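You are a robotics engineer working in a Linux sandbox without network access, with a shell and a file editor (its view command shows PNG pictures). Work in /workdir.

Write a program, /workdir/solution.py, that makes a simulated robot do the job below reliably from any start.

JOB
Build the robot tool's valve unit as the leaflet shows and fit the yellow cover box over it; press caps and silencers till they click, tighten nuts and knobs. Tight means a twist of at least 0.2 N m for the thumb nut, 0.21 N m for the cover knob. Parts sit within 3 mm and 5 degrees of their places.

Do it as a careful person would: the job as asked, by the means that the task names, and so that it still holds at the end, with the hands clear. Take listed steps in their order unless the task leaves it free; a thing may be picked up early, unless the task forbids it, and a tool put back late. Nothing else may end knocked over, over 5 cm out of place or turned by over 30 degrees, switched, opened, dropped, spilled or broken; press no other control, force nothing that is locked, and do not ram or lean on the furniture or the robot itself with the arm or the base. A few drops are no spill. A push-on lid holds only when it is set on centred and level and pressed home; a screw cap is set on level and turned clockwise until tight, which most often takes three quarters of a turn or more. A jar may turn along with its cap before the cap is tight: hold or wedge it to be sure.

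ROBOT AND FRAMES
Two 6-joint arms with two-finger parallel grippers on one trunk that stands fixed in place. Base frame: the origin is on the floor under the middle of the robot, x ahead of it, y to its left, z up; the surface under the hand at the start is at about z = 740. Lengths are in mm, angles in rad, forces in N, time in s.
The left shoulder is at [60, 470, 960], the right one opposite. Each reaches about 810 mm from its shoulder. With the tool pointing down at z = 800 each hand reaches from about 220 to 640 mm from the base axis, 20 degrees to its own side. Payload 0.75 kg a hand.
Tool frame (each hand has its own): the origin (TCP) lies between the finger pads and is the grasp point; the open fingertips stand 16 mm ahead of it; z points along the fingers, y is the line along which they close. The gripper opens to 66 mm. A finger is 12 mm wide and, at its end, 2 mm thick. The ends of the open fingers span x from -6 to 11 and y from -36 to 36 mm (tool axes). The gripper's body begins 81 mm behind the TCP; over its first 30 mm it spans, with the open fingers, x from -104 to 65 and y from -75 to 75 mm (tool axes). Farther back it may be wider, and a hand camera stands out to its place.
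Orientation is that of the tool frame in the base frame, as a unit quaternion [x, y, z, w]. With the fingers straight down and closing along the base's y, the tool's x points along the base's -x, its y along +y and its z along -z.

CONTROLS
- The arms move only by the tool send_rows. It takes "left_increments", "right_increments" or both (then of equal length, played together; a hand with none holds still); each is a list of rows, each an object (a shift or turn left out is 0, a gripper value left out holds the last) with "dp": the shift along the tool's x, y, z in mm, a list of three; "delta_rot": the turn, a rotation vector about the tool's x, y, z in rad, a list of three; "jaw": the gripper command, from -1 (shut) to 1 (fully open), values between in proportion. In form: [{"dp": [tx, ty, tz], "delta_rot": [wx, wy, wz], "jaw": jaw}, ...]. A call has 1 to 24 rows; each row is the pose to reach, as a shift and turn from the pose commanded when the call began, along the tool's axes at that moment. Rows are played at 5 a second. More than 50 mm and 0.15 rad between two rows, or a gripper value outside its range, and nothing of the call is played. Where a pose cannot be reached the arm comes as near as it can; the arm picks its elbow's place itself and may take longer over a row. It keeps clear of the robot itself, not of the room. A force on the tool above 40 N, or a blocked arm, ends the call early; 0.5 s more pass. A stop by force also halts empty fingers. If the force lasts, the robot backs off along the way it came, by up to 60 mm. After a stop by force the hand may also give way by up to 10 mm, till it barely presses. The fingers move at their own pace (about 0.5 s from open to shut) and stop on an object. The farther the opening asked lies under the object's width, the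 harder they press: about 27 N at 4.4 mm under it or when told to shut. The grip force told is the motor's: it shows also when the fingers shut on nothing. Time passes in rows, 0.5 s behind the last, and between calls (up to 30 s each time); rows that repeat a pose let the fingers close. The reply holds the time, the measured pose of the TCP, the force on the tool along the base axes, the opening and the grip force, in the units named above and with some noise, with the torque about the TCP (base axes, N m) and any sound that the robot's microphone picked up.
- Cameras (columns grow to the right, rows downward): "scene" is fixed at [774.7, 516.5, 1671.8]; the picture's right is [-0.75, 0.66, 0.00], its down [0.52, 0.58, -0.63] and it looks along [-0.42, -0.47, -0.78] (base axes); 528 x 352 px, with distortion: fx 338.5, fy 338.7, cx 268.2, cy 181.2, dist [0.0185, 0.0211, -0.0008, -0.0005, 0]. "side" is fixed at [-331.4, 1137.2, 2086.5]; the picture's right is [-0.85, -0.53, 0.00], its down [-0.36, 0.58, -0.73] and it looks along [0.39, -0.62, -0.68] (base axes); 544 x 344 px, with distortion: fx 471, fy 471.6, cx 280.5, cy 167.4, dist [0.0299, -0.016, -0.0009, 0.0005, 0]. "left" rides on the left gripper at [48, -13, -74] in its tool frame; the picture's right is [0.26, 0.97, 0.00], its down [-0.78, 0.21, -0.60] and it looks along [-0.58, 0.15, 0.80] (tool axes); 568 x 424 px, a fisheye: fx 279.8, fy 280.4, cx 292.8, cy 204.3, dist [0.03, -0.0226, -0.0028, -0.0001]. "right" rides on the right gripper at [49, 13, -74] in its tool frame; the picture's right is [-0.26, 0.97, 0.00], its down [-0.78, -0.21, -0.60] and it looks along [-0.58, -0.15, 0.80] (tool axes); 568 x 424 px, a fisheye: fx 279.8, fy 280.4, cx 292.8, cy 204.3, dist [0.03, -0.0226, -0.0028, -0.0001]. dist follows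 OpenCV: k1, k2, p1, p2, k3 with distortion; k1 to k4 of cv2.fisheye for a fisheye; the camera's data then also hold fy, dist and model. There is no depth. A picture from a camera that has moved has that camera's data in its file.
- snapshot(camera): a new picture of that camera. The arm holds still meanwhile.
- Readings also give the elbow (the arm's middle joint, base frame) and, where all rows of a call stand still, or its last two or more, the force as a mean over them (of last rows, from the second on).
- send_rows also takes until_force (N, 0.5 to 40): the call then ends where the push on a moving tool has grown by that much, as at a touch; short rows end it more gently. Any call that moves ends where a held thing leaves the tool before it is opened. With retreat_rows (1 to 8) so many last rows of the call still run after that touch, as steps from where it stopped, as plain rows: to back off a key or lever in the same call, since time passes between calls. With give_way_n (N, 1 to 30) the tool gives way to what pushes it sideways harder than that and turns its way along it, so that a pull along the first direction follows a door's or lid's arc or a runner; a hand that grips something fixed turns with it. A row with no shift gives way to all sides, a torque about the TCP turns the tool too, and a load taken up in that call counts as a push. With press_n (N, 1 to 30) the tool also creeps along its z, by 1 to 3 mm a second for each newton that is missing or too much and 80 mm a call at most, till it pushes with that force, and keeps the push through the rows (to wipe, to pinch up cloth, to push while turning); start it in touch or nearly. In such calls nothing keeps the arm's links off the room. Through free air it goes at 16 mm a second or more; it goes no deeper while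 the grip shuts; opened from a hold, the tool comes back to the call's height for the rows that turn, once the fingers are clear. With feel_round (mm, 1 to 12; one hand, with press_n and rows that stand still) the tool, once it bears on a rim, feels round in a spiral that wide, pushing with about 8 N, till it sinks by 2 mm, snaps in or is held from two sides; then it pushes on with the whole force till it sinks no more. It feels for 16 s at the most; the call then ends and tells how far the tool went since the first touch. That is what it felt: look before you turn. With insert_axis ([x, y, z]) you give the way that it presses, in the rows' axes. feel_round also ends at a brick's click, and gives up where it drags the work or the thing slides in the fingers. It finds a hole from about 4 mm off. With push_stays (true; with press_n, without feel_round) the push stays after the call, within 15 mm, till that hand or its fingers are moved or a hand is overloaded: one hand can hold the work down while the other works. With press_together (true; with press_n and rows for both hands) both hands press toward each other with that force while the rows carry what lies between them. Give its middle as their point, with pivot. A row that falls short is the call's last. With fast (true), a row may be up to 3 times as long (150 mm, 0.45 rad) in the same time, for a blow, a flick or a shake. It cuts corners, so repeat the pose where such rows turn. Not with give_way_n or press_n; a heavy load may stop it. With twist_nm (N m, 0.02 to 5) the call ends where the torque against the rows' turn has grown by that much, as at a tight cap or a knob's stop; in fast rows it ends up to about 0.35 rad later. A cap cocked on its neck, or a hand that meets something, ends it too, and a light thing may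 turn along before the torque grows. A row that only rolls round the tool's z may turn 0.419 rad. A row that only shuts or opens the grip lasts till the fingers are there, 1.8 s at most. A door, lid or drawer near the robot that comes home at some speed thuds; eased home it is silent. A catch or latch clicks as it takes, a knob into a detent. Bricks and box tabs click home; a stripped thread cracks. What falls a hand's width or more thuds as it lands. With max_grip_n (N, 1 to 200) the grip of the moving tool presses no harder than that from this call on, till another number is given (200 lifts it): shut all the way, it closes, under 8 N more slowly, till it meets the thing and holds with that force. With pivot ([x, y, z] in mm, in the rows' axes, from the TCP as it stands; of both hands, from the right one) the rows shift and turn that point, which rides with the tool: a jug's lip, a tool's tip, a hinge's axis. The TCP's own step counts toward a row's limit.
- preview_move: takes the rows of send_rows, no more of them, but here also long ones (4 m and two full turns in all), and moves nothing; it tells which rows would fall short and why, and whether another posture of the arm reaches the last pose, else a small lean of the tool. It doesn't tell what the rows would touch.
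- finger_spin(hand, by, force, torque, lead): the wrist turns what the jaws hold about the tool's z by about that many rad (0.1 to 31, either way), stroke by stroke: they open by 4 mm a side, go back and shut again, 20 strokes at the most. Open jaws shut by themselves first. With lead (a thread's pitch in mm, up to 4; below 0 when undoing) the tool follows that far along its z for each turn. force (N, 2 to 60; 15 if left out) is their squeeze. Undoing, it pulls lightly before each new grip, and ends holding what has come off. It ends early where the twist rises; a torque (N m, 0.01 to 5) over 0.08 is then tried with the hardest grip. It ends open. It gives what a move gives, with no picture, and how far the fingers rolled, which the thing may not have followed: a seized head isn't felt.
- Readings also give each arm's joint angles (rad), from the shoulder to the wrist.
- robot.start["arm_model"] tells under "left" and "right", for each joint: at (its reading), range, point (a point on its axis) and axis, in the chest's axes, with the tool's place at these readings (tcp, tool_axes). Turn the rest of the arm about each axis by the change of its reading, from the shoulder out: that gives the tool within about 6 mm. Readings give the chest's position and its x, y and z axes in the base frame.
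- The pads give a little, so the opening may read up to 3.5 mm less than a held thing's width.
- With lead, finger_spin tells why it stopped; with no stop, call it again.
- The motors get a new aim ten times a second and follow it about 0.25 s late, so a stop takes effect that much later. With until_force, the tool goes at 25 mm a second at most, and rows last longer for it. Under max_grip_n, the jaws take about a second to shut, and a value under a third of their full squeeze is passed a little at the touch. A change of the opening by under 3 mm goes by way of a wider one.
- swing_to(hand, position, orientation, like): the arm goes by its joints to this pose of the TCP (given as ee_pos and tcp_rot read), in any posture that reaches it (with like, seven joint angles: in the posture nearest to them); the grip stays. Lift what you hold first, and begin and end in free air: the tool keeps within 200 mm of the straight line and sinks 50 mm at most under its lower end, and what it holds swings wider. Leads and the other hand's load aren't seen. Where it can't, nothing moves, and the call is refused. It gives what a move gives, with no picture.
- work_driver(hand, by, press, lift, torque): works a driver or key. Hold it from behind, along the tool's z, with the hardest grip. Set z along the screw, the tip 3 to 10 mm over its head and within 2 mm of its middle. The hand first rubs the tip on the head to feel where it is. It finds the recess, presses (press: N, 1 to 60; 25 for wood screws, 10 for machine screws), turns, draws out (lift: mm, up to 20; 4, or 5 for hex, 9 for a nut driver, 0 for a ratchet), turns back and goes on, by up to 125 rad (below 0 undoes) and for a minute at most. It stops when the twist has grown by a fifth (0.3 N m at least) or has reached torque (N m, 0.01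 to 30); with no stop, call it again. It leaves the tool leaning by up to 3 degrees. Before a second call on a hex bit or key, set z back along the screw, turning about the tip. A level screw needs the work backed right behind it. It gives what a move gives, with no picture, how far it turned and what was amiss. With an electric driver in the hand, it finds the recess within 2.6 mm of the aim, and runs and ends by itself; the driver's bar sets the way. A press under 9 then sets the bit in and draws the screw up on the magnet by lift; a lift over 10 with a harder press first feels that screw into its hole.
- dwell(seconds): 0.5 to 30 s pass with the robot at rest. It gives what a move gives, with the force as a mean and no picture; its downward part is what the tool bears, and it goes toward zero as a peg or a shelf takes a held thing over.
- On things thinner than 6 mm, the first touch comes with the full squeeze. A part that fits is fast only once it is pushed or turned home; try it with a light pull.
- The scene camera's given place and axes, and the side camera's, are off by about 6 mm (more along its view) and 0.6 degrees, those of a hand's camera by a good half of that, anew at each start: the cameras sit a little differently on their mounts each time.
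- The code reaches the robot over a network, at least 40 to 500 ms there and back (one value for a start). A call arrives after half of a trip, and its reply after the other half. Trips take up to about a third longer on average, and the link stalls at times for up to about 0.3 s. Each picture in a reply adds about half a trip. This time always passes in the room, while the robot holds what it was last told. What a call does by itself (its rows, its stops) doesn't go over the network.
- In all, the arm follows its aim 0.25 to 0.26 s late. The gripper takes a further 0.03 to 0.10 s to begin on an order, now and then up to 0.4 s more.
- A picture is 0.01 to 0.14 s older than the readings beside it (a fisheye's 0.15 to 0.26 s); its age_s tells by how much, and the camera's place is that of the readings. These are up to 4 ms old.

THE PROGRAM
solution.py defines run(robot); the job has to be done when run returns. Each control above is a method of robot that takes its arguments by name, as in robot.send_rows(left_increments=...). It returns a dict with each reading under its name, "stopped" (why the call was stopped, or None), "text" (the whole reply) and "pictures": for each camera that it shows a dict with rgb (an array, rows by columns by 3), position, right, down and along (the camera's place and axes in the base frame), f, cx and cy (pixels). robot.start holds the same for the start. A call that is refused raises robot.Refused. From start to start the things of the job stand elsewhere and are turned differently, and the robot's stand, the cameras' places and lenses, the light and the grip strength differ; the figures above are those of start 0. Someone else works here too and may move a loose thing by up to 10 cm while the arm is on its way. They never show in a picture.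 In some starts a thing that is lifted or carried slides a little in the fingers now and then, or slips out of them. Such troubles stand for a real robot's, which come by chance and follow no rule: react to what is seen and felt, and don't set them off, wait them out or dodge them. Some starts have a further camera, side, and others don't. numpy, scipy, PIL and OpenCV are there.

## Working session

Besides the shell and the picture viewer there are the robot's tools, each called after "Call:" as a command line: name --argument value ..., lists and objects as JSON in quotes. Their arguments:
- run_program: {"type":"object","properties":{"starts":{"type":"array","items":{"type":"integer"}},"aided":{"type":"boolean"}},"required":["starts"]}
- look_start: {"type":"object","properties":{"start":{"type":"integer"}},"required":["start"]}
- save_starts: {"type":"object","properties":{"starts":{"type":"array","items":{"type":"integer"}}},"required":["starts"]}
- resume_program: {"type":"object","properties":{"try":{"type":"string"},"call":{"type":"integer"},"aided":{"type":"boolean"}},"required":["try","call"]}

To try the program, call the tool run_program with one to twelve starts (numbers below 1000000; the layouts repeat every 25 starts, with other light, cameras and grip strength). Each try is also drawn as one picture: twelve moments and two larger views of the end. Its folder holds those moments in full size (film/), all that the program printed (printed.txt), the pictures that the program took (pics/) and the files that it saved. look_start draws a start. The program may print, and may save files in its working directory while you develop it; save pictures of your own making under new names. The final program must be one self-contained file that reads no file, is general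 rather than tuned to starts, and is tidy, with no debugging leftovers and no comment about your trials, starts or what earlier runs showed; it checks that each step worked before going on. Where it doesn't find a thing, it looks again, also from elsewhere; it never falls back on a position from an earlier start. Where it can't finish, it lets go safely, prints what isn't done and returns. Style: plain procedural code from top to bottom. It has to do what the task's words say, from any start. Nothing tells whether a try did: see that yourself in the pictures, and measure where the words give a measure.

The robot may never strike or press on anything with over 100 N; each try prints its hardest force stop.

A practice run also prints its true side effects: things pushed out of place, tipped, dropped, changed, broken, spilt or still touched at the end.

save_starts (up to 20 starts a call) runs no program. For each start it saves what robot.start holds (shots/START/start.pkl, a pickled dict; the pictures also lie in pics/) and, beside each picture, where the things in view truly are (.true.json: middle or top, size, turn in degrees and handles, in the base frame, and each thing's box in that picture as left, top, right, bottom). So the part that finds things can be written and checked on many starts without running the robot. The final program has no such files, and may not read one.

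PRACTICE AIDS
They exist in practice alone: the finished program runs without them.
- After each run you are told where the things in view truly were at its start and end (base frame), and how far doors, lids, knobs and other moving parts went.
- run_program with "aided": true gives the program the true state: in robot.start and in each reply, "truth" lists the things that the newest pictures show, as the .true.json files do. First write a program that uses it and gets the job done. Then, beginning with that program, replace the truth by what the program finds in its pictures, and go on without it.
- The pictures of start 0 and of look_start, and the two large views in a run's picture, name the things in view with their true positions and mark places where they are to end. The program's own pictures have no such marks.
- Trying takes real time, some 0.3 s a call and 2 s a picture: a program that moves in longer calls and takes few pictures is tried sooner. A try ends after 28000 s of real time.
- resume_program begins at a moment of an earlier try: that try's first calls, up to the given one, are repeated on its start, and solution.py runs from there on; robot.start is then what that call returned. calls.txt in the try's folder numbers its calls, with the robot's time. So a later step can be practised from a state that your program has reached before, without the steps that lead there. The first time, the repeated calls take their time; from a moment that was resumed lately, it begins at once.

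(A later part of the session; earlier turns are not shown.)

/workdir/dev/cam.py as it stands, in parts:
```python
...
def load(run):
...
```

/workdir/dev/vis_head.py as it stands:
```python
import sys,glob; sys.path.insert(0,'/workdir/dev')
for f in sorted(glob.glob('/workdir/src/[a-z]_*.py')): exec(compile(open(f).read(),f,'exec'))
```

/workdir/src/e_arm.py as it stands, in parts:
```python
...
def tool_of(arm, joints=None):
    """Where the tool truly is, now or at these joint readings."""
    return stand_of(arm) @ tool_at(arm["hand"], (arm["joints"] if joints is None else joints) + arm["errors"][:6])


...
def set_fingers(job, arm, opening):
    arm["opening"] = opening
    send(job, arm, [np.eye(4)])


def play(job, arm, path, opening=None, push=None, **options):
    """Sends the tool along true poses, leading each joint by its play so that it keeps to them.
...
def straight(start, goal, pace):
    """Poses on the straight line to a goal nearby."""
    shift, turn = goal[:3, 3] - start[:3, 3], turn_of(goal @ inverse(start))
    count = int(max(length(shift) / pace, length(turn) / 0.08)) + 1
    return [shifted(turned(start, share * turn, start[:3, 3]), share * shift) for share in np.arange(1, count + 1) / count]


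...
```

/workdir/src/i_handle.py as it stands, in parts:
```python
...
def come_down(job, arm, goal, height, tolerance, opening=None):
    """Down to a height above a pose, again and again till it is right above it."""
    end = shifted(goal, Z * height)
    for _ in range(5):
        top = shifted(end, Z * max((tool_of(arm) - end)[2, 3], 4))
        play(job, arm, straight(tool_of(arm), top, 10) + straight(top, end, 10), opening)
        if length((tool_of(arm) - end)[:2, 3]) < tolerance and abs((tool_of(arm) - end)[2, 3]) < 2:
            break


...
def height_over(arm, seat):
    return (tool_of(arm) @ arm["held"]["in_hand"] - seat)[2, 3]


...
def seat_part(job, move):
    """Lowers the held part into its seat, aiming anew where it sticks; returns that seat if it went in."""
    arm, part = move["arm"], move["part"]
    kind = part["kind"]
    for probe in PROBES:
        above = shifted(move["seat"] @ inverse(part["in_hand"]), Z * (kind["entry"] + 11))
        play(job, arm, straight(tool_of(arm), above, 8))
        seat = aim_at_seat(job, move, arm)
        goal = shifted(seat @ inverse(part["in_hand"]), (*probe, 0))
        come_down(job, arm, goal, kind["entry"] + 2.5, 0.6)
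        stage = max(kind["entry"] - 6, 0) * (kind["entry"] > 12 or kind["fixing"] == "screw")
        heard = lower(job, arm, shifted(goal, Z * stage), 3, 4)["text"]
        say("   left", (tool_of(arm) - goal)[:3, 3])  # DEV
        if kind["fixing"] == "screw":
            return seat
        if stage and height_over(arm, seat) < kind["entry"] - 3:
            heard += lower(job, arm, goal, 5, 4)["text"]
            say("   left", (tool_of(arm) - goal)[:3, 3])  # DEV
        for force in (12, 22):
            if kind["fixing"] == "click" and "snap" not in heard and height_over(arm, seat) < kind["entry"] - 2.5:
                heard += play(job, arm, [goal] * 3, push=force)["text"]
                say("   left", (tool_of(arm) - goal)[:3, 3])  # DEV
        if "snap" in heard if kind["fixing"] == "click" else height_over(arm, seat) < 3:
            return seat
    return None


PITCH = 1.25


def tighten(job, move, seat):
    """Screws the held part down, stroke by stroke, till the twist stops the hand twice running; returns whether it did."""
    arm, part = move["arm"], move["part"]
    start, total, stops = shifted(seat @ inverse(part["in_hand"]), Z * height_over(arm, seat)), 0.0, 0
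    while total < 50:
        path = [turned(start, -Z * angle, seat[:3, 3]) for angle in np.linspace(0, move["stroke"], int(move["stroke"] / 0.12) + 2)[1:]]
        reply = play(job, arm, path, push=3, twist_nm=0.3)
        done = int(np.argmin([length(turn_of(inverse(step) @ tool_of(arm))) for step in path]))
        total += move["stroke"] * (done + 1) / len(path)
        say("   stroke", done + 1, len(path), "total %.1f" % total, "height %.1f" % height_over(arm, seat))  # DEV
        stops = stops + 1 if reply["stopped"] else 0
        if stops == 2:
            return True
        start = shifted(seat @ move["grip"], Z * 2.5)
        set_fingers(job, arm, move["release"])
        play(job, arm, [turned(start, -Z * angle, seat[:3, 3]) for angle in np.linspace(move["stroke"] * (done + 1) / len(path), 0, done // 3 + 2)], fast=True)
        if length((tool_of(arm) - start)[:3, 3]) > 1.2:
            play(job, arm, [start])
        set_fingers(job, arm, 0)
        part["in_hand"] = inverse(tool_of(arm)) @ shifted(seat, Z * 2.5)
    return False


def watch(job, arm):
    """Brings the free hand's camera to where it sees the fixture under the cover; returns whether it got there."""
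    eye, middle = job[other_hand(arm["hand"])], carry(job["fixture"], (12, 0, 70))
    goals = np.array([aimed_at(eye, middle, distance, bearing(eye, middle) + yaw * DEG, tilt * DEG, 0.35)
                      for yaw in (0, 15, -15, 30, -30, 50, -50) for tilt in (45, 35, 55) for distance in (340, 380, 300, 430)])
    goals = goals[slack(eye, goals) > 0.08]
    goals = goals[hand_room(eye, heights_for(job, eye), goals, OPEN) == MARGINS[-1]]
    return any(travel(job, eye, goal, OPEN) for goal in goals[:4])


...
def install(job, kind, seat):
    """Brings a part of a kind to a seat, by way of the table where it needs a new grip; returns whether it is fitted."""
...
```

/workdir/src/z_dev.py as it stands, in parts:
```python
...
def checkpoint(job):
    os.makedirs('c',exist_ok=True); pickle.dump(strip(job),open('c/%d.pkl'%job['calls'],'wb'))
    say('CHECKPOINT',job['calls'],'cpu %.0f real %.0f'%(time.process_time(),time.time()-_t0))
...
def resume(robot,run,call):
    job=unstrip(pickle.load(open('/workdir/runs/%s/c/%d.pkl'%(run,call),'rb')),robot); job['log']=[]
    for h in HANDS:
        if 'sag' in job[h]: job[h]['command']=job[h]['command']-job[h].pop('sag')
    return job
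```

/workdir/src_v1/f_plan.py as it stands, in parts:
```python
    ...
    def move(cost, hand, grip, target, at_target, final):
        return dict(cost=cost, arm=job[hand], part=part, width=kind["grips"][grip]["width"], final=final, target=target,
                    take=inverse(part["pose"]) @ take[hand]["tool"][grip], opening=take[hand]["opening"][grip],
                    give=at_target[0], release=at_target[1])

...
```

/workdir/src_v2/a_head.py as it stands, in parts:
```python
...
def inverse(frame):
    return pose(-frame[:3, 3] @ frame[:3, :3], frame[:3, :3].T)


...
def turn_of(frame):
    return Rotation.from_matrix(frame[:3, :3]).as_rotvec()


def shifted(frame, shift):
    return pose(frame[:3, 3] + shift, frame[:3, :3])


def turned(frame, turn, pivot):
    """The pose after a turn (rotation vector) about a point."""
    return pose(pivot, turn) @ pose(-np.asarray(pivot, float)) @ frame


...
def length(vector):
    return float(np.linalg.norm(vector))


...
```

View /workdir/runs/014_start0/film.png

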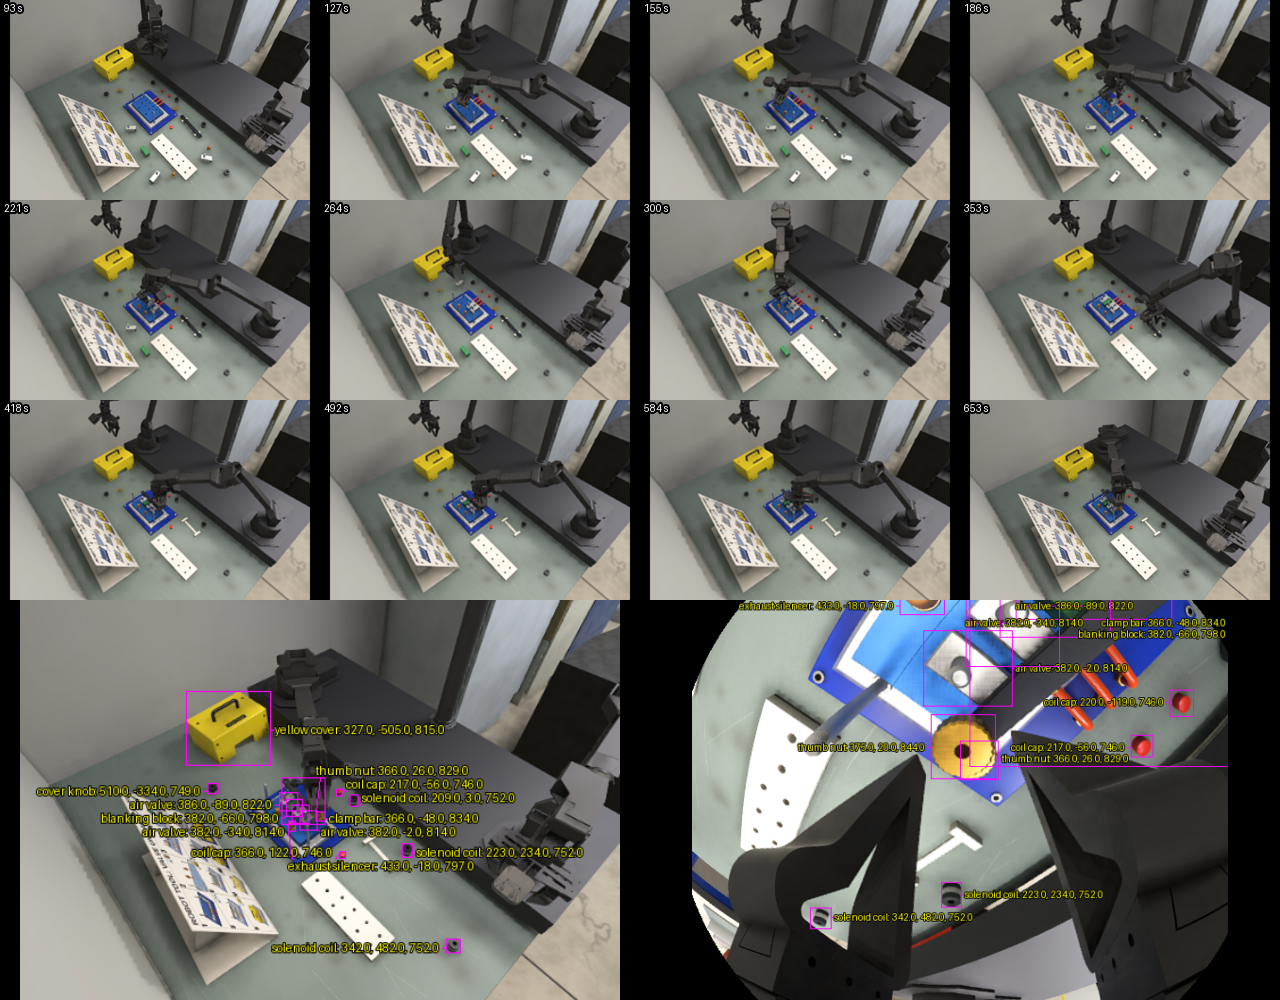

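```bash
cd /workdir; cat > dev/jl.py <<'E'
import pickle,sys,glob,numpy as np
np.set_printoptions(precision=1,suppress=True,linewidth=200,sign=' ',floatmode='fixed')
run=sys.argv[1]; a,b=map(int,sys.argv[2].split('-'))
f=max(glob.glob(f'/workdir/runs/{run}/c/*.pkl'),key=lambda p:int(p.split('/')[-1][:-4]))
log=pickle.load(open(f,'rb'))['log']; last=None
F=lambda v:' '.join('%6.1f'%x for x in v*1000)
for n,h,q,c,g,_,force,tq in log:
    if a<=n<=b: print(n,h[0],'moved',F(q-last) if last is not None else '','| err',F(q-g),'| cmd-q',F(c-q))
    last=q
E
python dev/jl.py 014_start0 202-216
```

```text
202 l moved  160.8   86.4 -485.4   -2.1  397.4 -1674.9 | err    2.2   -2.1    6.2   -4.0   -1.5    1.8 | cmd-q    0.4   15.7  -14.2    7.3    5.1   -5.0
203 l moved   -2.8   14.3   15.2    3.2  -32.7   -3.4 | err   -0.6    0.2    2.8   -0.8   -3.7   -1.6 | cmd-q   -2.0   13.4    5.2    4.1    0.1   -1.6
205 l moved   -7.2   39.3  -46.1   13.5   38.3   -2.0 | err   -3.6    1.6   -0.7    2.3    1.0    1.3 | cmd-q    1.0   12.2    8.7    1.0   -4.6   -4.5
206 l moved    3.0    2.8   -1.8   -7.7    2.9   -0.8 | err   -0.5    4.4   -2.5   -5.4    3.9    0.5 | cmd-q    3.1    9.4   10.5    2.2   -7.5   -3.7
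207 l moved    0.2   -0.4    4.4    5.2   -6.7   -1.1 | err   -0.4    4.0    2.0   -0.3   -2.8   -0.5 | cmd-q    1.8    9.8    6.0    3.6   -0.8   -1.1
208 l moved    0.2    1.2    0.8    0.0   -2.0    0.1 | err   -0.2    5.3    2.7   -0.3   -4.8   -0.4 | cmd-q    1.1    8.5    5.3    1.1    1.2    2.1
209 l moved   -0.1   -1.6   -3.1   -1.2    8.5    0.3 | err   -0.3    3.7   -0.4   -1.5    3.8   -0.1 | cmd-q    0.8   10.1    8.4    2.4   -7.4    1.4
210 l moved   -1.8    1.7   11.1    5.1  -21.8   -0.4 | err   -2.1   -4.1   -0.7    3.5    2.9   -0.3 | cmd-q    2.8   26.6   13.2   -0.5   -6.8   -0.2
211 l moved    7.5  -57.3  108.7  -19.3 -116.8 2873.7 | err   -4.9  -55.4  105.2    8.6 -116.0 -2640.8 | cmd-q    0.4   -7.0   10.1   -0.6    4.5    4.8
212 l moved    3.0   60.3 -112.1   -7.1  119.8 2638.8 | err   -1.9    4.8   -7.0    1.5    3.8   -2.0 | cmd-q   -0.7   15.4    2.4    1.9   -0.4    5.2
213 l moved    0.8   -1.5    3.4   -1.9   -6.0    1.3 | err   -1.1    3.4   -3.6   -0.4   -2.2   -0.6 | cmd-q   -1.5   16.9   -1.0    3.8    5.6    3.8
214 l moved   -6.3  -29.6   44.5   13.2  -47.3 -5510.5 | err   -0.8   -4.2   -7.8   -0.0    3.6   -1.2 | cmd-q    1.2   16.6    1.1   -3.3   -0.6   -2.0
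215 l moved   -0.9    2.9    6.0    1.4   -6.4   -1.2 | err   -1.7   -1.3   -1.7    1.4   -2.8   -2.5 | cmd-q    3.8   15.0    9.7   -1.3   -0.8    5.7
216 l moved    0.8    0.1    0.9   -0.0   -1.0    6.4 | err   -0.9   -1.2   -0.8    1.3   -3.8    3.9 | cmd-q    3.0   14.2    7.9   -1.3   -1.3   -2.0
```

```bash
cd /workdir; python - <<'E'
p='/workdir/src/i_handle.py'; s=open(p).read()
s=s.replace("straight(tool_of(arm), top, 10) + straight(top, end, 10), opening)","straight(tool_of(arm), top, 10) + [top] * 2 + straight(top, end, 10), opening)")
s=s.replace('''        if kind["fixing"] == "screw":
            return seat
        if stage and''','''        if kind["fixing"] == "screw":
            if height_over(arm, seat) < kind["entry"] - 1:
                return seat
            continue
        if stage and''')
a=s.index("PITCH = 1.25"); b=s.index("def watch")
s=s[:a]+'''def tighten(job, move, seat):
    """Screws the held part down, stroke by stroke, till the twist stops the hand twice running; returns whether it did."""
    arm, part = move["arm"], move["part"]
    height, total, stops = height_over(arm, seat), 0.0, 0
    start, arm["held"] = shifted(seat @ inverse(part["in_hand"]), Z * height), None
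    while total < 80:
        angles = np.linspace(0, move["stroke"], int(move["stroke"] / 0.12) + 2)
        path = [turned(start, -Z * angle, seat[:3, 3]) for angle in angles]
        reply = play(job, arm, path[1:], push=3, twist_nm=0.3)
        done = int(np.argmin([length(turn_of(inverse(step) @ tool_of(arm))) for step in path]))
        total += angles[done]
        say("   stroke", done + 1, len(path), "total %.1f" % total, "height %.1f" % (tool_of(arm) - seat @ move["grip"])[2, 3])  # DEV
        stops = stops + 1 if reply["stopped"] and arm["width"] > move["width"] - 4.5 else 0
        if stops == 2:
            return True
        start = shifted(seat @ move["grip"], Z * max(height - 1.1 * total / (2 * np.pi), 0))
        set_fingers(job, arm, move["release"])
        play(job, arm, [shifted(turned(start, -Z * angle, seat[:3, 3]), Z * 4) for angle in np.linspace(angles[done], 0, done // 3 + 2)], fast=True)
        come_down(job, arm, start, 0, 1.5)
        set_fingers(job, arm, 0)
        if arm["width"] < move["width"] - 4.5:
            break
    return False


'''+s[b:]
open(p,'w').write(s)
E
cat > solution.py <<'E'
exec(open('/workdir/dev/vis_head.py').read())
def run(robot):
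    job=resume(robot,'012_start0',46)
    for kind in (COVER,KNOB):
      for seat in kind['seats']:
        checkpoint(job)
        if not install(job,kind,seat): break
    checkpoint(job)
E
python -c "exec(open('solution.py').read())"
```

```text
(no output)
```

Call:
resume_program --try "012_start0" --call 46

```text
start 0: the program ran to its end; ended at 879 s after 425 calls; force stops 0; side effects: none; picture: runs/015_start0/film.png
truly, at the start (base frame, mm): air valve middle [545.0, -11.0, 774.0], turned -130.0 degrees; solenoid coil middle [209.0, 3.0, 752.0], turned 105.0 degrees; air valve middle [367.0, 374.0, 774.0], turned -144.0 degrees; solenoid coil middle [223.0, 234.0, 752.0], turned -164.0 degrees; air valve middle [613.0, 276.0, 774.0], turned 99.0 degrees; solenoid coil middle [342.0, 482.0, 752.0], turned -179.0 degrees; blanking block middle [569.0, 144.0, 758.0], turned 178.0 degrees; clamp bar middle [283.0, 192.0, 756.0], turned -97.0 degrees; yellow cover middle [327.0, -505.0, 815.0], turned -174.0 degrees; coil cap middle [366.0, 122.0, 746.0], turned 164.0 degrees; coil cap middle [220.0, -119.0, 746.0], turned -138.0 degrees; coil cap middle [217.0, -56.0, 746.0], turned -119.0 degrees; thumb nut middle [264.0, 43.0, 747.0], turned 176.0 degrees; exhaust silencer middle [312.0, 346.0, 759.0], turned 125.0 degrees; cover knob middle [510.0, -334.0, 749.0], turned 81.0 degrees; thumb nut middle [426.0, -303.0, 747.0], turned -157.0 degrees
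truly, at the end (base frame, mm): air valve middle [545.0, -11.0, 774.0], turned -130.0 degrees; solenoid coil middle [209.0, 3.0, 752.0], turned 105.0 degrees; air valve middle [367.0, 374.0, 774.0], turned -144.0 degrees; solenoid coil middle [223.0, 234.0, 752.0], turned -164.0 degrees; air valve middle [613.0, 276.0, 774.0], turned 99.0 degrees; solenoid coil middle [342.0, 482.0, 752.0], turned -179.0 degrees; blanking block middle [569.0, 144.0, 758.0], turned 178.0 degrees; clamp bar middle [283.0, 192.0, 756.0], turned -97.0 degrees; yellow cover middle [395.0, -52.0, 827.0], turned -90.0 degrees; coil cap middle [366.0, 122.0, 746.0], turned 164.0 degrees; coil cap middle [220.0, -119.0, 746.0], turned -138.0 degrees; coil cap middle [217.0, -56.0, 746.0], turned -119.0 degrees; thumb nut middle [264.0, 43.0, 747.0], turned 176.0 degrees; exhaust silencer middle [312.0, 346.0, 759.0], turned 125.0 degrees; cover knob middle [425.0, 45.0, 869.0], turned 119.0 degrees; thumb nut middle [426.0, -303.0, 747.0], turned -157.0 degrees
```

```bash
cd /workdir; cut -c1-250 runs/015_start0/trace.txt | head -90; grep -n "stroke \|stopped\|CHECK\|== \|heard" runs/015_start0/trace.txt | cut -c1-300 | tail -n +4
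```

```text
CHECKPOINT 46 cpu 1 real 0
== plan cover right cost 0.8 final w 11 tilt 16>16 [ 329. -505.  740.] [396. -50. 752.] 27.0 21.0 stroke 0
  #47 t=98 r 19 pick/travel [ 219.6 -512.3 1027.7] off [-4.1  3.  -0.8] 1.1 deg F [ 5. -2.  4.] Tz -0.06 w 65.9 g 0.0   
  #48 picture 22 right
   fit cover 0.78 241 [-0.35  0.08 -0.09 -0.05  0.02  0.07] [0.53 0.19 0.5  0.21 0.21 0.16]
   support 2.25 27567.0
  #49 t=104 r 24 pick/come_down [ 329.4 -503.9  917.1] off [0.1 0.4 9.2] 0.8 deg F [1. 0. 5.] Tz 0.1 w 27.0 g 0.1   
  #50 t=105 r  1 pick/come_down [ 329.6 -504.1  906.8] off [ 0.3  0.3 -1.2] 0.7 deg F [ 1. -1.  5.] Tz 0.11 w 27.0 g 0.0   
  #51 t=106 r  3 make_move/pick [ 328.6 -504.6  885.5] off [-0.7 -0.2 -0.4] 0.4 deg F [2. 1. 5.] Tz 0.08 w 27.0 g 0.0   
  #52 t=107 r  1 ke_move/pick/set_fingers [ 328.5 -504.7  884.7] off [-0.8 -0.3 -1.2] 0.3 deg F [ 3. -2.  4.] Tz -0.04 w 10.9 g 27.2   
  #53 t=108 r  3 pick/rise [ 328.  -505.6  913.1] off [-0.5 -0.9 -1.5] 0.3 deg F [  0.  -1. -13.] Tz -0.11 w 10.9 g 27.0   
  #54 t=114 r 24 put/travel [ 424.2 -102.3 1068.6] off [ 27.7 -52.9  21.4] 8.8 deg F [-17. -13. -13.] Tz -0.09 w 10.9 g 27.0   
  #55 t=116 r  5 put/travel [ 398.   -47.  1037.1] off [  1.6   2.4 -10.1] 1.6 deg F [21. 22.  4.] Tz 0.09 w 10.8 g 26.4   
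  #56 picture 23 right
   fit cover 0.59 128 [-0.02  0.58 -0.78 -0.96 -3.43 -0.05] [0.25 0.1  0.22 0.11 0.32 0.2 ]
   fit cover 0.64 128 [ 0.01  0.95 -0.79 -0.65 -3.65 -0.08] [0.29 0.13 0.24 0.11 0.3  0.23]
  #57 t=120 l 15 <genexpr>/travel [213.4 192.9 976.9] off [-0.2  3.2  0.6] 1.0 deg F [ 5. -7.  2.] Tz 0.12 w 65.7 g 0.0   
  #58 picture 24 left
   fit cover 0.84 229 [ 0.03 -1.23 -0.65 -0.09 -3.08  0.08] [0.69 0.56 0.31 0.26 0.19 0.28]
   fixture 0.88 629 [-0.4   0.09 -0.31 -0.06 -0.03  0.01] [0.92 0.68 1.17 0.14 0.15 0.11]
   miss 5.8 height 140.6
  #59 t=125 r 15 seat_cover/come_down [395.1 -50.3 922.1] off [ 0.2 -1.7  4.1] 0.8 deg F [1. 2. 1.] Tz 0.07 w 10.8 g 27.3   
  #60 t=126 r  4 seat_cover/come_down [395.6 -49.  917.2] off [ 0.6 -0.5 -0.9] 0.3 deg F [3. 3. 1.] Tz 0.1 w 10.8 g 27.2   
  #61 t=128 r  4 seat_cover/come_down [394.9 -48.8 918.2] off [-0.  -0.3  0.1] 0.2 deg F [3. 4. 1.] Tz 0.07 w 10.8 g 27.0   
  #62 picture 25 left
   fit cover 0.77 232 [-1.96  0.15 -1.31 -0.49 -3.3  -0.37] [0.58 0.62 0.41 0.28 0.28 0.26]
   fixture 0.85 287 [-0.46  0.11 -0.07 -0.09  0.01  0.03] [1.16 0.98 1.36 0.18 0.18 0.13]
   miss 3.1 height 21.9
  #63 t=130 r  4 seat_cover/come_down [398.1 -52.3 916.5] off [ 1.9 -2.1 -0.7] 0.3 deg F [3. 4. 0.] Tz 0.04 w 10.8 g 27.2   
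  #64 t=131 r  4 seat_cover/come_down [397.7 -52.  916.8] off [ 1.5 -1.8 -0.4] 0.2 deg F [ 4.  4. -0.] Tz 0.02 w 10.8 g 27.1   
  #65 t=132 r  4 seat_cover/come_down [398.3 -51.6 917. ] off [ 2.1 -1.4 -0.2] 0.3 deg F [3. 3. 0.] Tz 0.04 w 10.8 g 27.1   
  #66 t=134 r  4 seat_cover/come_down [397.9 -48.6 918.5] off [1.7 1.7 1.3] 0.1 deg F [2. 1. 0.] Tz 0.05 w 10.8 g 27.0   
  #67 t=136 r  4 seat_cover/come_down [396.  -50.5 914.1] off [-0.2 -0.3 -3.1] 0.4 deg F [-8. -9. -6.] Tz -0.01 w 10.8 g 27.4   
  #68 picture 26 left
   fit cover 0.74 213 [-1.96 -0.09 -1.28 -0.36 -3.48 -0.21] [0.6  0.62 0.42 0.29 0.28 0.25]
   fixture 0.86 285 [-0.48 -0.01 -0.27 -0.1  -0.01  0.04] [1.16 0.98 1.37 0.17 0.18 0.14]
   miss 0.8 height 17.9
  #69 t=138 r  4 seat_cover/come_down [397.1 -51.2 915.7] off [ 1.1 -0.9 -1.4] 0.4 deg F [5. 5. 0.] Tz 0.03 w 10.8 g 26.5   
  #70 t=139 r  4 seat_cover/come_down [396.6 -49.5 918.5] off [0.6 0.8 1.3] 0.3 deg F [2. 2. 0.] Tz 0.0 w 10.8 g 26.6   
  #71 t=140 r  4 seat_cover/come_down [397.3 -49.5 916.2] off [ 1.2  0.8 -1. ] 0.2 deg F [ 4.  5. -1.] Tz 0.02 w 10.8 g 26.9   
  #72 t=142 r  4 seat_cover/come_down [397.1 -50.  916.5] off [ 1.1  0.3 -0.7] 0.1 deg F [4. 4. 0.] Tz 0.02 w 10.8 g 26.7   
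  #73 t=143 r  4 seat_cover/come_down [396.3 -50.2 916.6] off [ 0.3  0.1 -0.6] 0.2 deg F [-0. -2. -2.] Tz -0.01 w 10.8 g 26.8   
  #74 t=146 r  9 seat_cover/lower [396.  -51.1 895.9] off [-0.  -0.8 -0.2] 0.2 deg F [1. 2. 3.] Tz -0.04 w 10.8 g 26.8   
  #75 picture 27 left
   fit cover 0.76 214 [-1.76 -0.14 -1.94 -0.41 -3.31 -0.18] [0.64 0.67 0.5  0.31 0.3  0.26]
   fixture 0.91 245 [-0.45 -0.07 -0.22 -0.11  0.01  0.06] [1.19 1.03 1.42 0.18 0.19 0.14]
   height 0.4
  #76 t=147 r  1 put/let_go [395.9 -51.1 895.8] off [-0.1 -0.  -0.1] 0.0 deg F [10. 11.  2.] Tz 0.08 w 10.6 g 27.3   
  #77 t=149 r  1 put/let_go/set_fingers [396.2 -50.8 895.7] off [ 0.2  0.3 -0.2] 0.1 deg F [6. 6. 2.] Tz 0.06 w 20.7 g 0.1   
  #78 t=151 r  4 let_go/rise [396.2 -52.8 929.6] off [-0.  -1.9 -2.6] 0.4 deg F [-1.  1. -8.] Tz -0.06 w 20.7 g 0.0   
  #79 picture 28 left
   fixture 0.93 248 [-0.37 -0.11 -0.27 -0.1   0.03  0.05] [1.17 1.03 1.45 0.18 0.19 0.14]
   fit cover 0.79 222 [-0.12 -1.29  0.4  -0.12 -0.03  0.09] [0.5  0.59 0.53 0.29 0.34 0.24]
CHECKPOINT 79 cpu 6 real 92
== plan knob right cost 7.6 final w 29 tilt 24>24 [ 511. -334.  740.] [426.  45. 860.] 45.0 39.0 stroke 90
  #80 t=159 l 15 travel/travel [ 289.2  496.9 1005.1] off [-0.8 -3.1 -4.9] 1.3 deg F [-7. -0. -6.] Tz 0.0 w 65.7 g 0.1   
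  #81 t=164 r 23 pick/travel [ 503.7 -334.4  800.1] off [-3.9  2.   2. ] 1.1 deg F [3. 0. 5.] Tz 0.18 w 65.8 g 0.0   
  #82 picture 29 right
   fit knob 0.86 42 [-0.43 -0.26 -0.2  -0.01  0.02 -0.62] [0.57 0.33 0.74 0.4  0.4  2.23]
   support 2.77 3780.0
  #83 t=166 r  5 pick/come_down [ 508.6 -336.2  783.5] off [ 1.4  0.4 -0.4] 0.4 deg F [2. 0. 4.] Tz 0.17 w 44.7 g 0.1   
  #84 t=168 r  3 make_move/pick [ 507.6 -336.8  761.7] off [ 0.4 -0.1 -1.2] 0.4 deg F [-5. -2.  6.] Tz 0.23 w 44.7 g 0.2   
  #85 t=169 r  1 ke_move/pick/set_fingers [ 510.  -336.9  762.2] off [ 2.9 -0.3 -0.7] 0.3 deg F [-1. -0.  4.] Tz 0.23 w 29.1 g 27.7   
  #86 t=170 r  3 pick/rise [ 510.8 -336.9  789.8] off [ 0.7 -0.1 -2.4] 0.3 deg F [ 2.  1. -9.] Tz -0.18 w 29.1 g 26.2   
  #87 t=175 r 20 put/travel [428.1  41.1 906.6] off [ 0.6 -0.1 -5.8] 1.1 deg F [-19. -19.  -4.] Tz -0.13 w 29.1 g 26.8   
  #88 t=176 r  1 put/seat_part [430.5  38.5 896.6] off [ 3.  -2.7 -4.1] 0.5 deg F [23. 25.  0.] Tz 0.14 w 29.1 g 27.0   
  #89 picture 30 right
   fit knob 0.80 38 [-0.54  0.44  0.36 -0.16  1.76  0.05] [0.41 0.21 0.69 1.07 1.29 1.02]
   fixture 0.00 0 [0. 0. 0. 0. 0. 0.] [2.5 2.5 2.5 0.3 0.3 0.3]
  #90 t=178 r  4 seat_part/come_down [428.4  40.5 889.7] off [ 0.3  0.2 -2.5] 0.4 deg F [16. 18.  3.] Tz 0.05 w 29.1 g 27.0   
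  #91 t=179 r  4 seat_part/come_down [427.7  41.2 893.9] off [-0.4  0.8  1.8] 0.3 deg F [12. 13.  3.] Tz 0.11 w 29.2 g 26.6   
  #92 t=180 r  4 seat_part/come_down [427.2  40.1 891.2] off [-0.9 -0.2 -0.9] 0.4 deg F [15. 16.  3.] Tz 0.11 w 29.2 g 27.2   
  #93 t=182 r  4 seat_part/come_down [427.9  40.2 892.2] off [-0.2 -0.1  0. ] 0.2 deg F [4. 4. 0.] Tz 0.05 w 29.2 g 27.1   
  #94 t=184 r  5 seat_part/lower [429.4  40.8 890. ] off [1.3 0.4 6.3] 0.7 deg F [ -9. -10.   8.] Tz -0.15 w 29.2 g 26.7   
   left [1.33 0.4  7.64]
  #95 t=185 r  2 put/seat_part [427.3  38.2 892.6] off [-0.9 -2.1 -8.1] 0.9 deg F [-9. -8. -6.] Tz -0.14 w 29.2 g 26.5   
  #96 picture 31 right
   fit knob 0.46 21 [ 0.02 -0.03  0.11 -0.    0.6   0.02] [0.58 0.33 0.84 1.15 1.83 1.16]
   fit knob 0.79 37 [-1.59  0.42  1.89 -0.4   3.32 -0.13] [0.53 0.25 0.94 1.6  1.59 1.41]
   fixture 0.00 0 [0. 0. 0. 0. 0. 0.] [2.5 2.5 2.5 0.3 0.3 0.3]
  #97 t=186 r  4 seat_part/come_down [429.3  38.5 893.1] off [ 0.7 -0.   0.1] 0.2 deg F [10. 11.  2.] Tz 0.16 w 29.2 g 26.9   
  #98 t=188 r  4 seat_part/come_down [428.8  39.5 896. ] off [0.2 1.  3. ] 0.3 deg F [-14. -15.  -1.] Tz -0.09 w 29.2 g 27.5   
  #99 t=190 r  4 seat_part/come_down [428.6  38.2 890.4] off [ 0.  -0.2 -2.6] 0.3 deg F [12. 13.  2.] Tz 0.13 w 29.2 g 27.1   
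  #100 t=191 r  4 seat_part/come_down [428.9  38.9 897.6] off [0.3 0.4 4.6] 0.3 deg F [7. 7. 4.] Tz 0.14 w 29.2 g 27.0   
  #101 t=192 r  4 seat_part/come_down [428.6  38.2 892.8] off [ 0.  -0.3 -0.2] 0.2 deg F [5. 5. 2.] Tz 0.04 w 29.2 g 26.9   
  #102 t=194 r  5 seat_part/lower [429.   38.9 890. ] off [0.5 0.5 5.5] 0.3 deg F [-7. -6.  7.] Tz -0.23 w 29.2 g 26.9   
   left [0.51 0.48 6.84]
  #103 t=195 r  2 put/seat_part [428.4  38.  905. ] off [-0.1 -0.4  3.5] 0.2 deg F [-0. -0. -8.] Tz -0.11 w 29.2 g 27.1   
  #104 picture 32 right
   fit knob 0.80 37 [-0.02  0.08  0.08 -0.13 -0.21 -0.  ] [0.38 0.24 0.67 1.08 1.29 0.99]
55:== plan knob right cost 7.6 final w 29 tilt 24>24 [ 511. -334.  740.] [426.  45. 860.] 45.0 39.0 stroke 90
107:   stroke 15 15 total 1.6 height 5.4
117:   stroke 15 15 total 3.1 height -0.7
124:   stroke 15 15 total 4.7 height 3.9
130:   stroke 15 15 total 6.3 height 3.2
138:   stroke 15 15 total 7.9 height 5.3
144:   stroke 15 15 total 9.4 height 2.9
154:   stroke 15 15 total 11.0 height 4.7
164:   stroke 15 15 total 12.6 height 0.9
173:   stroke 15 15 total 14.1 height 2.3
180:   stroke 15 15 total 15.7 height 1.4
187:   stroke 15 15 total 17.3 height 1.5
195:   stroke 15 15 total 18.8 height 4.2
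204:   stroke 15 15 total 20.4 height -0.8
211:   stroke 15 15 total 22.0 height 2.9
221:   stroke 15 15 total 23.6 height 2.8
230:   stroke 15 15 total 25.1 height 0.7
238:   stroke 15 15 total 26.7 height -1.2
245:   stroke 15 15 total 28.3 height 0.3
253:   stroke 15 15 total 29.8 height 1.4
260:   stroke 15 15 total 31.4 height -2.6
268:   stroke 15 15 total 33.0 height 1.8
278:   stroke 15 15 total 34.6 height -0.6
288:   stroke 15 15 total 36.1 height -4.1
295:   stroke 15 15 total 37.7 height -2.3
301:  #286 t=518 r 14 put/tighten [425.8  41.2 884.7] off [ 3.8 -2.9  1.1] 83.7 deg F [-17. -16.   0.] Tz -0.55 w 27.5 g 27.0 {'twist_nm': 0.3} stopped in row 3 (right hand): the torque grew by the amount asked; the commanded pose is now the measured one 
302:   stroke 2 15 total 37.8 height 1.1
308:  #292 t=525 r 14 put/tighten [425.4  39.9 882.8] off [ 3.3 -4.2 -0.8] 80.6 deg F [-14. -14.  -1.] Tz -0.44 w 27.2 g 27.1 {'twist_nm': 0.3} stopped in row 3 (right hand): the torque grew by the amount asked; the commanded pose is now the measured one 
309:   stroke 2 15 total 37.9 height -0.8
313:CHECKPOINT 295 cpu 14 real 597
314:== plan knob right cost 1.8 final w 29 tilt 0>0 [ 222. -214.  740.] [ 426. -145.  860.] 45.0 39.0 stroke 315
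388:== plan knob right cost 7.0 REGRIP w 27.6 tilt 9>5 [ 426. -143.  878.] [ 250. -300.  740.] 43.6 43.6 stroke 0
398:== plan knob right cost 1.7 final w 29 tilt 0>0 [ 250. -300.  740.] [ 426. -145.  860.] 45.0 39.0 stroke 315
474:== plan knob right cost 6.9 REGRIP w 29.1 tilt 4>4 [ 426. -141.  878.] [ 250. -300.  740.] 45.1 45.1 stroke 0
485:== plan knob right cost 1.7 final w 29 tilt 0>0 [ 250. -300.  740.] [ 426. -145.  860.] 45.0 39.0 stroke 315
509:   stroke 47 47 total 5.5 height 4.3
516:   stroke 47 47 total 11.0 height 2.9
523:   stroke 47 47 total 16.5 height 1.9
530:   stroke 47 47 total 22.0 height 1.2
537:   stroke 47 47 total 27.5 height 1.1
545:   stroke 47 47 total 33.0 height -1.0
552:  #463 t=865 r 22 put/tighten [ 425.8 -144.1  879.6] off [-1.2  1.  -2.5] 19.8 deg F [9. 8. 3.] Tz -0.19 w 27.5 g 26.8 {'twist_nm': 0.3} stopped in row 20 (right hand): the torque grew by the amount asked; the commanded pose is now the measured one 
553:   stroke 44 47 total 38.1 height -2.3
558:  #468 t=875 r 24 put/tighten [ 427.2 -145.7  879.9] off [ 0.3 -0.6 -2. ] 72.6 deg F [8. 8. 5.] Tz -0.16 w 27.3 g 27.2 {'twist_nm': 0.3} stopped in row 5 (right hand): the torque grew by the amount asked; the commanded pose is now the measured one 
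559:   stroke 5 47 total 38.6 height -2.0
563:CHECKPOINT 471 cpu 36 real 1150
```

View /workdir/runs/015_start0/film.png

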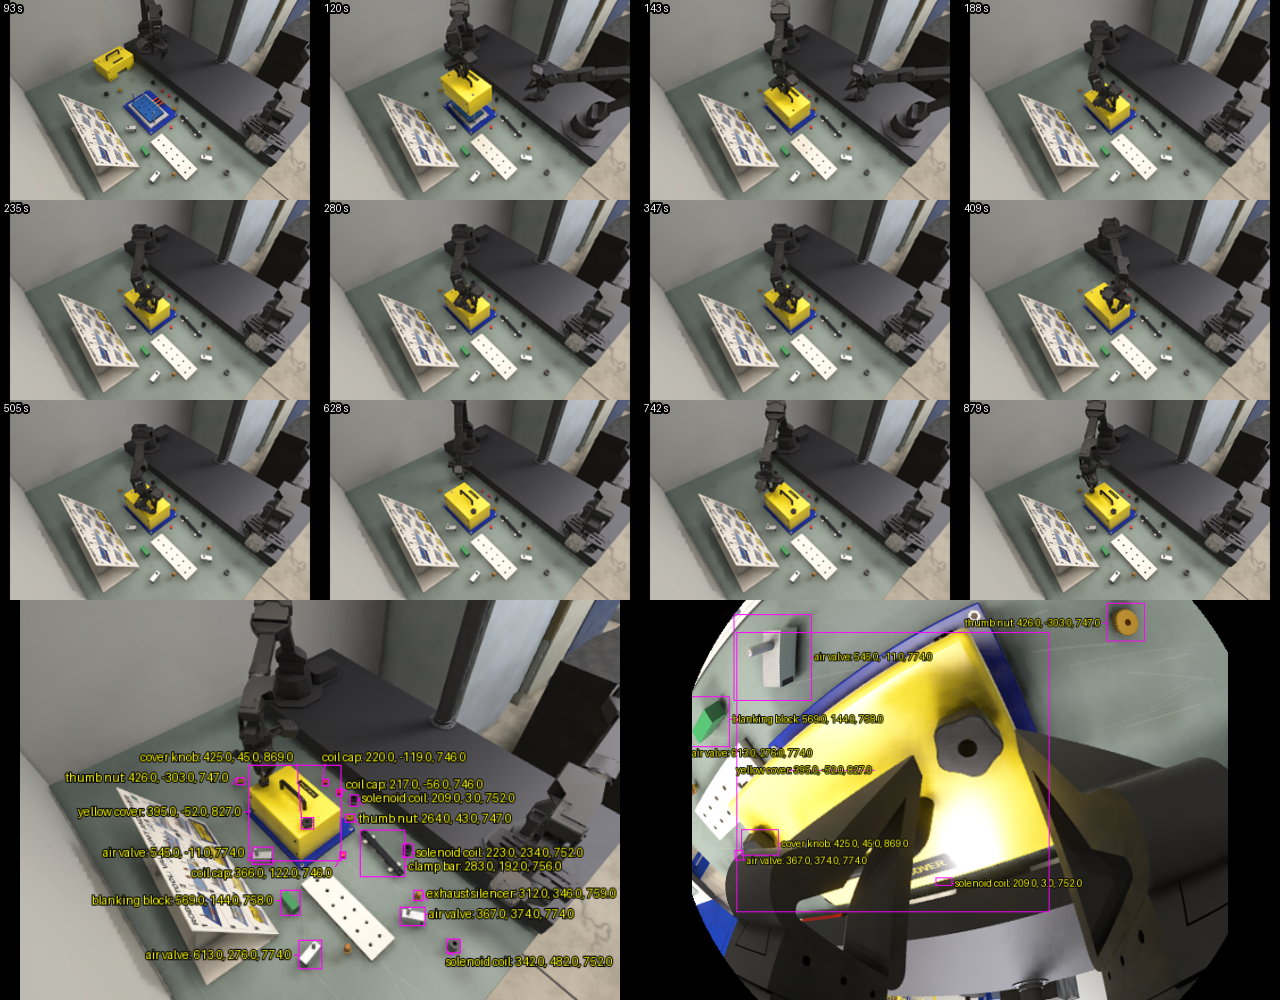

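```bash
cd /workdir; sed -n '296,345p;548,563p' runs/015_start0/trace.txt | cut -c1-250; cat dev/sheet.py; python dev/sheet.py 015_start0 26-35
```

```text
  #281 t=511 r  1 put/tighten/set_fingers [421.2  43.1 881.2] off [-0.8 -1.  -2.3] 1.2 deg F [ -9. -16.  -2.] Tz 0.07 w 39.4 g 0.1   
  #282 t=512 r  6 put/tighten [428.6  40.3 889.1] off [ 1.1 -0.7  1.6] 0.4 deg F [-17. -19.  -1.] Tz -0.05 w 39.4 g 0.1 {'fast': True}  
  #283 t=514 r  4 tighten/come_down [425.   42.  879.2] off [-2.5  1.1 -4.4] 0.7 deg F [-14. -16.  -2.] Tz -0.1 w 39.4 g 0.1   
  #284 t=516 r  4 tighten/come_down [426.6  42.  885.1] off [-1.   1.   1.5] 0.3 deg F [14. 15.  3.] Tz 0.08 w 39.4 g 0.1   
  #285 t=517 r  1 put/tighten/set_fingers [426.1  42.1 884.3] off [-1.5  1.1  0.7] 0.3 deg F [-10.  -8.   0.] Tz 0.0 w 27.4 g 27.1   
  #286 t=518 r 14 put/tighten [425.8  41.2 884.7] off [ 3.8 -2.9  1.1] 83.7 deg F [-17. -16.   0.] Tz -0.55 w 27.5 g 27.0 {'twist_nm': 0.3} stopped in row 3 (right hand): the torque grew by the amount asked; the commanded pose is now the measured one
   stroke 2 15 total 37.8 height 1.1
  #287 t=519 r  1 put/tighten/set_fingers [425.7  41.6 885. ] off [ 3.7 -2.5  1.5] 86.2 deg F [-2. -3.  0.] Tz 0.1 w 39.1 g 0.2   
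  #288 t=520 r  2 put/tighten [428.   41.9 884.7] off [ 0.5  0.9 -2.9] 2.2 deg F [-19. -19.  -2.] Tz -0.08 w 39.1 g 0.1 {'fast': True}  
  #289 t=522 r  4 tighten/come_down [427.7  40.  877.7] off [ 0.1 -0.9 -5.8] 0.4 deg F [21. 22.  3.] Tz 0.11 w 39.2 g 0.1   
  #290 t=523 r  4 tighten/come_down [426.9  40.4 883. ] off [-0.7 -0.6 -0.5] 0.3 deg F [15. 16.  1.] Tz 0.09 w 39.1 g 0.0   
  #291 t=524 r  1 put/tighten/set_fingers [426.5  40.4 882.6] off [-1.  -0.6 -0.9] 0.5 deg F [-7. -9.  0.] Tz -0.21 w 28.2 g 27.8   
  #292 t=525 r 14 put/tighten [425.4  39.9 882.8] off [ 3.3 -4.2 -0.8] 80.6 deg F [-14. -14.  -1.] Tz -0.44 w 27.2 g 27.1 {'twist_nm': 0.3} stopped in row 3 (right hand): the torque grew by the amount asked; the commanded pose is now the measured one
   stroke 2 15 total 37.9 height -0.8
  #293 t=526 r  1 put/let_go [425.4  39.9 882.8] off [-0. -0. -0.] 0.3 deg F [-14. -14.   0.] Tz -0.31 w 27.5 g 26.6   
  #294 t=527 r  1 put/let_go/set_fingers [425.4  39.5 885.5] off [ 0.  -0.4  2.7] 1.5 deg F [-15. -18.  -1.] Tz -0.09 w 39.3 g 0.0   
  #295 t=528 r  3 let_go/rise [424.8  39.5 918.8] off [-0.6  0.  -1.6] 1.7 deg F [-3. -4. -8.] Tz -0.02 w 39.3 g 0.0   
CHECKPOINT 295 cpu 14 real 597
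== plan knob right cost 1.8 final w 29 tilt 0>0 [ 222. -214.  740.] [ 426. -145.  860.] 45.0 39.0 stroke 315
  #296 t=536 r 24 pick/travel [ 223.8 -212.6  846.5] off [ 1.8  1.7 50. ] 0.9 deg F [-0.  3.  5.] Tz 0.1 w 65.8 g 0.1   
  #297 t=537 r  3 pick/travel [ 224.5 -211.4  797.3] off [2.5 2.9 0.8] 1.0 deg F [2. 2. 5.] Tz 0.05 w 65.8 g 0.0   
  #298 picture 34 right
   fit knob 0.59 30 [-0.94  0.57  0.19 -0.01  0.   -1.28] [0.55 0.22 0.99 0.4  0.4  2.39]
   support 2.79 3573.0
  #299 t=539 r  5 pick/come_down [ 220.2 -214.4  782. ] off [-0.9 -0.7 -0.7] 0.3 deg F [1. 3. 5.] Tz 0.05 w 44.9 g 0.0   
  #300 t=540 r  3 make_move/pick [ 220.4 -214.1  764.3] off [-0.7 -0.4  2.7] 0.2 deg F [1. 4. 5.] Tz 0.01 w 44.9 g 0.0   
  #301 t=541 r  1 make_move/pick [ 221.  -214.1  763.3] off [-0.1 -0.3  1.6] 0.2 deg F [-6. -7.  4.] Tz 0.15 w 44.9 g 0.0   
  #302 t=542 r  1 ke_move/pick/set_fingers [ 221.4 -213.9  763.3] off [ 0.3 -0.1  1.6] 0.3 deg F [-4. -7.  3.] Tz -0.06 w 27.6 g 27.4   
  #303 t=544 r  3 pick/rise [ 221.5 -214.9  793.6] off [ 0.1 -1.   0.3] 0.4 deg F [ 0.  0. -8.] Tz 0.09 w 27.6 g 27.2   
  #304 t=549 r 24 put/travel [ 338.  -159.5  919.4] off [-88.5 -14.9   5.7] 82.0 deg F [ -9. -10.  -2.] Tz -0.03 w 27.6 g 27.1   
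  #305 t=553 r 14 put/travel [ 426.8 -146.5  909.7] off [ 0.3 -1.8 -3.9] 0.7 deg F [-13. -11.  -3.] Tz -0.05 w 27.6 g 27.4   
  #306 t=554 r  2 put/seat_part [ 426.3 -144.1  902.3] off [-0.3  0.6  0.4] 0.4 deg F [2. 1. 5.] Tz 0.03 w 27.4 g 26.7   
  #307 picture 35 right
   fit knob 0.55 25 [ 0.06  0.02  0.22 -0.15 -0.03 -0.01] [0.48 0.32 0.78 1.13 2.54 1.14]
   fit knob 0.65 30 [ 0.21  0.57 -1.   -0.    4.42 -0.08] [0.52 0.26 0.84 1.8  2.79 1.72]
   fixture 0.61 104 [ 0.57 -0.1  -0.31 -0.03 -0.03  0.16] [1.07 1.22 1.39 0.25 0.27 0.11]
  #308 t=556 r  4 seat_part/come_down [ 427.7 -144.6  892.4] off [ 0.2 -0.3  0. ] 0.3 deg F [3. 2. 5.] Tz 0.04 w 27.4 g 26.8   
  #309 t=558 r  5 seat_part/lower [ 427.6 -144.8  891.5] off [ 0.1 -0.5  7.6] 0.4 deg F [ 2.  0. 21.] Tz 0.04 w 27.1 g 26.8   
   left [ 0.09 -0.53  8.95]
  #310 t=559 r  2 put/seat_part [ 427.9 -143.9  901.2] off [1.  0.1 0.1] 0.3 deg F [-1. -0. -6.] Tz 0.03 w 27.1 g 27.0   
  #311 picture 36 right
   fit knob 0.61 28 [-0.2   0.15 -0.21  0.04 -0.19 -0.06] [0.44 0.28 0.7  1.16 2.1  1.14]
   fixture 0.74 71 [ 0.88 -0.09  0.64  0.02 -0.05  0.12] [1.11 1.19 1.7  0.26 0.27 0.19]
  #312 t=560 r  4 seat_part/come_down [ 428.7 -143.6  893.9] off [0.7 0.3 0.9] 0.3 deg F [ 1. -0.  3.] Tz 0.05 w 27.1 g 26.6   
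  #313 t=562 r  4 seat_part/come_down [ 427.9 -144.7  891.4] off [-0.1 -0.7 -1.6] 0.3 deg F [8. 5. 8.] Tz 0.02 w 27.4 g 26.8   
  #314 t=563 r  4 seat_part/come_down [ 426.9 -143.6  893.5] off [-1.1  0.4  0.5] 0.4 deg F [3. 3. 4.] Tz 0.06 w 27.0 g 26.5   
  #315 t=565 r  4 seat_part/come_down [ 428.1 -144.2  893.8] off [ 0.1 -0.2  0.8] 0.4 deg F [3. 3. 4.] Tz 0.01 w 27.0 g 26.9   
  #316 t=567 r  6 seat_part/lower [ 428.1 -144.9  891.4] off [ 0.1 -0.9  6.9] 0.3 deg F [ 4.  2. 20.] Tz 0.06 w 27.0 g 27.5   
   left [ 0.14 -0.92  8.16]
  #317 t=568 r  2 put/seat_part [ 426.2 -143.9  900.8] off [-0.9 -0.2 -0.1] 0.2 deg F [ 0.  0. -7.] Tz 0.04 w 27.3 g 27.0   
  #459 t=851 r  4 tighten/come_down [ 425.5 -144.2  881.8] off [-1.5  0.9 -0.3] 0.6 deg F [2. 2. 4.] Tz 0.07 w 39.5 g 0.0   
  #460 t=853 r  4 tighten/come_down [ 427.  -145.4  881.1] off [ 0.1 -0.3 -0.9] 0.3 deg F [0. 2. 4.] Tz 0.01 w 39.5 g 0.2   
  #461 t=854 r  1 put/tighten/set_fingers [ 426.7 -144.9  880.7] off [-0.2  0.2 -1.3] 0.2 deg F [1. 2. 6.] Tz -0.06 w 27.1 g 26.8   
  #462 t=859 r 24 put/tighten [ 424.4 -146.1  880.2] off [-2.5 -1.  -1.9] 150.8 deg F [-4. -4.  5.] Tz -0.01 w 27.1 g 26.8 {'twist_nm': 0.3}  
  #463 t=865 r 22 put/tighten [ 425.8 -144.1  879.6] off [-1.2  1.  -2.5] 19.8 deg F [9. 8. 3.] Tz -0.19 w 27.5 g 26.8 {'twist_nm': 0.3} stopped in row 20 (right hand): the torque grew by the amount asked; the commanded pose is now the measured one 
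   stroke 44 47 total 38.1 height -2.3
  #464 t=866 r  1 put/tighten/set_fingers [ 426.  -143.6  879.2] off [-1.   1.5 -2.9] 20.0 deg F [ 3.  2. -0.] Tz 0.03 w 39.5 g 0.1   
  #465 t=870 r 16 put/tighten [ 428.3 -145.5  885.8] off [ 1.3 -0.5 -0.2] 1.1 deg F [ 7.  6. -1.] Tz 0.01 w 39.5 g 0.0 {'fast': True}  
  #466 t=872 r  4 tighten/come_down [ 425.7 -145.   880.9] off [-1.2  0.1 -1. ] 0.4 deg F [2. 2. 4.] Tz 0.06 w 39.5 g 0.2   
  #467 t=873 r  1 put/tighten/set_fingers [ 425.7 -145.3  880.6] off [-1.2 -0.2 -1.3] 0.4 deg F [3. 2. 6.] Tz -0.01 w 29.4 g 27.3   
  #468 t=875 r 24 put/tighten [ 427.2 -145.7  879.9] off [ 0.3 -0.6 -2. ] 72.6 deg F [8. 8. 5.] Tz -0.16 w 27.3 g 27.2 {'twist_nm': 0.3} stopped in row 5 (right hand): the torque grew by the amount asked; the commanded pose is now the measured one 
   stroke 5 47 total 38.6 height -2.0
  #469 t=876 r  1 put/let_go [ 427.2 -145.6  879.9] off [0. 0. 0.] 0.2 deg F [7. 7. 5.] Tz -0.12 w 27.3 g 27.2   
  #470 t=878 r  1 put/let_go/set_fingers [ 427.  -145.8  879.5] off [-0.2 -0.1 -0.4] 0.2 deg F [-4. -4. -2.] Tz 0.03 w 39.3 g 0.1   
  #471 t=879 r  3 let_go/rise [ 426.7 -146.6  911.6] off [-0.3 -0.9 -3. ] 0.9 deg F [ 0. -0. -8.] Tz -0.07 w 39.3 g 0.0   
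CHECKPOINT 471 cpu 36 real 1150
import sys,cv2,pickle,os,numpy as np
sys.path.insert(0,'/workdir/dev'); from cam import tile
run=sys.argv[1]; ims=[]; crop=os.environ.get('CROP')
for a in sys.argv[2:]:
    r=run
    if ':' in a: r,a=a.split(':')
    for n in (range(int(a.split('-')[0]),int(a.split('-')[1])+1) if '-' in a else [int(a)]):
        f=f'/workdir/runs/{r}/v/{n:03d}'
        if not os.path.exists(f+'.pkl'): continue
        im=cv2.imread(f+'.png')[:,:,::-1] if os.path.exists(f+'.png') and not os.environ.get('RAW') else pickle.load(open(f+'.pkl','rb'))['picture']['rgb']
        im=(255*(im/255.)**.75).astype(np.uint8)
        if crop: x0,y0,x1,y1=map(int,crop.split(',')); im=im[y0:y1,x0:x1]
        im=np.ascontiguousarray(im); cv2.putText(im,str(n),(4,16),0,.55,(255,255,0),2); ims.append(im)
n=int(os.environ.get('N',3)); tile(ims,n,'/workdir/tmp/a.png',float(os.environ.get('K',1)))
```

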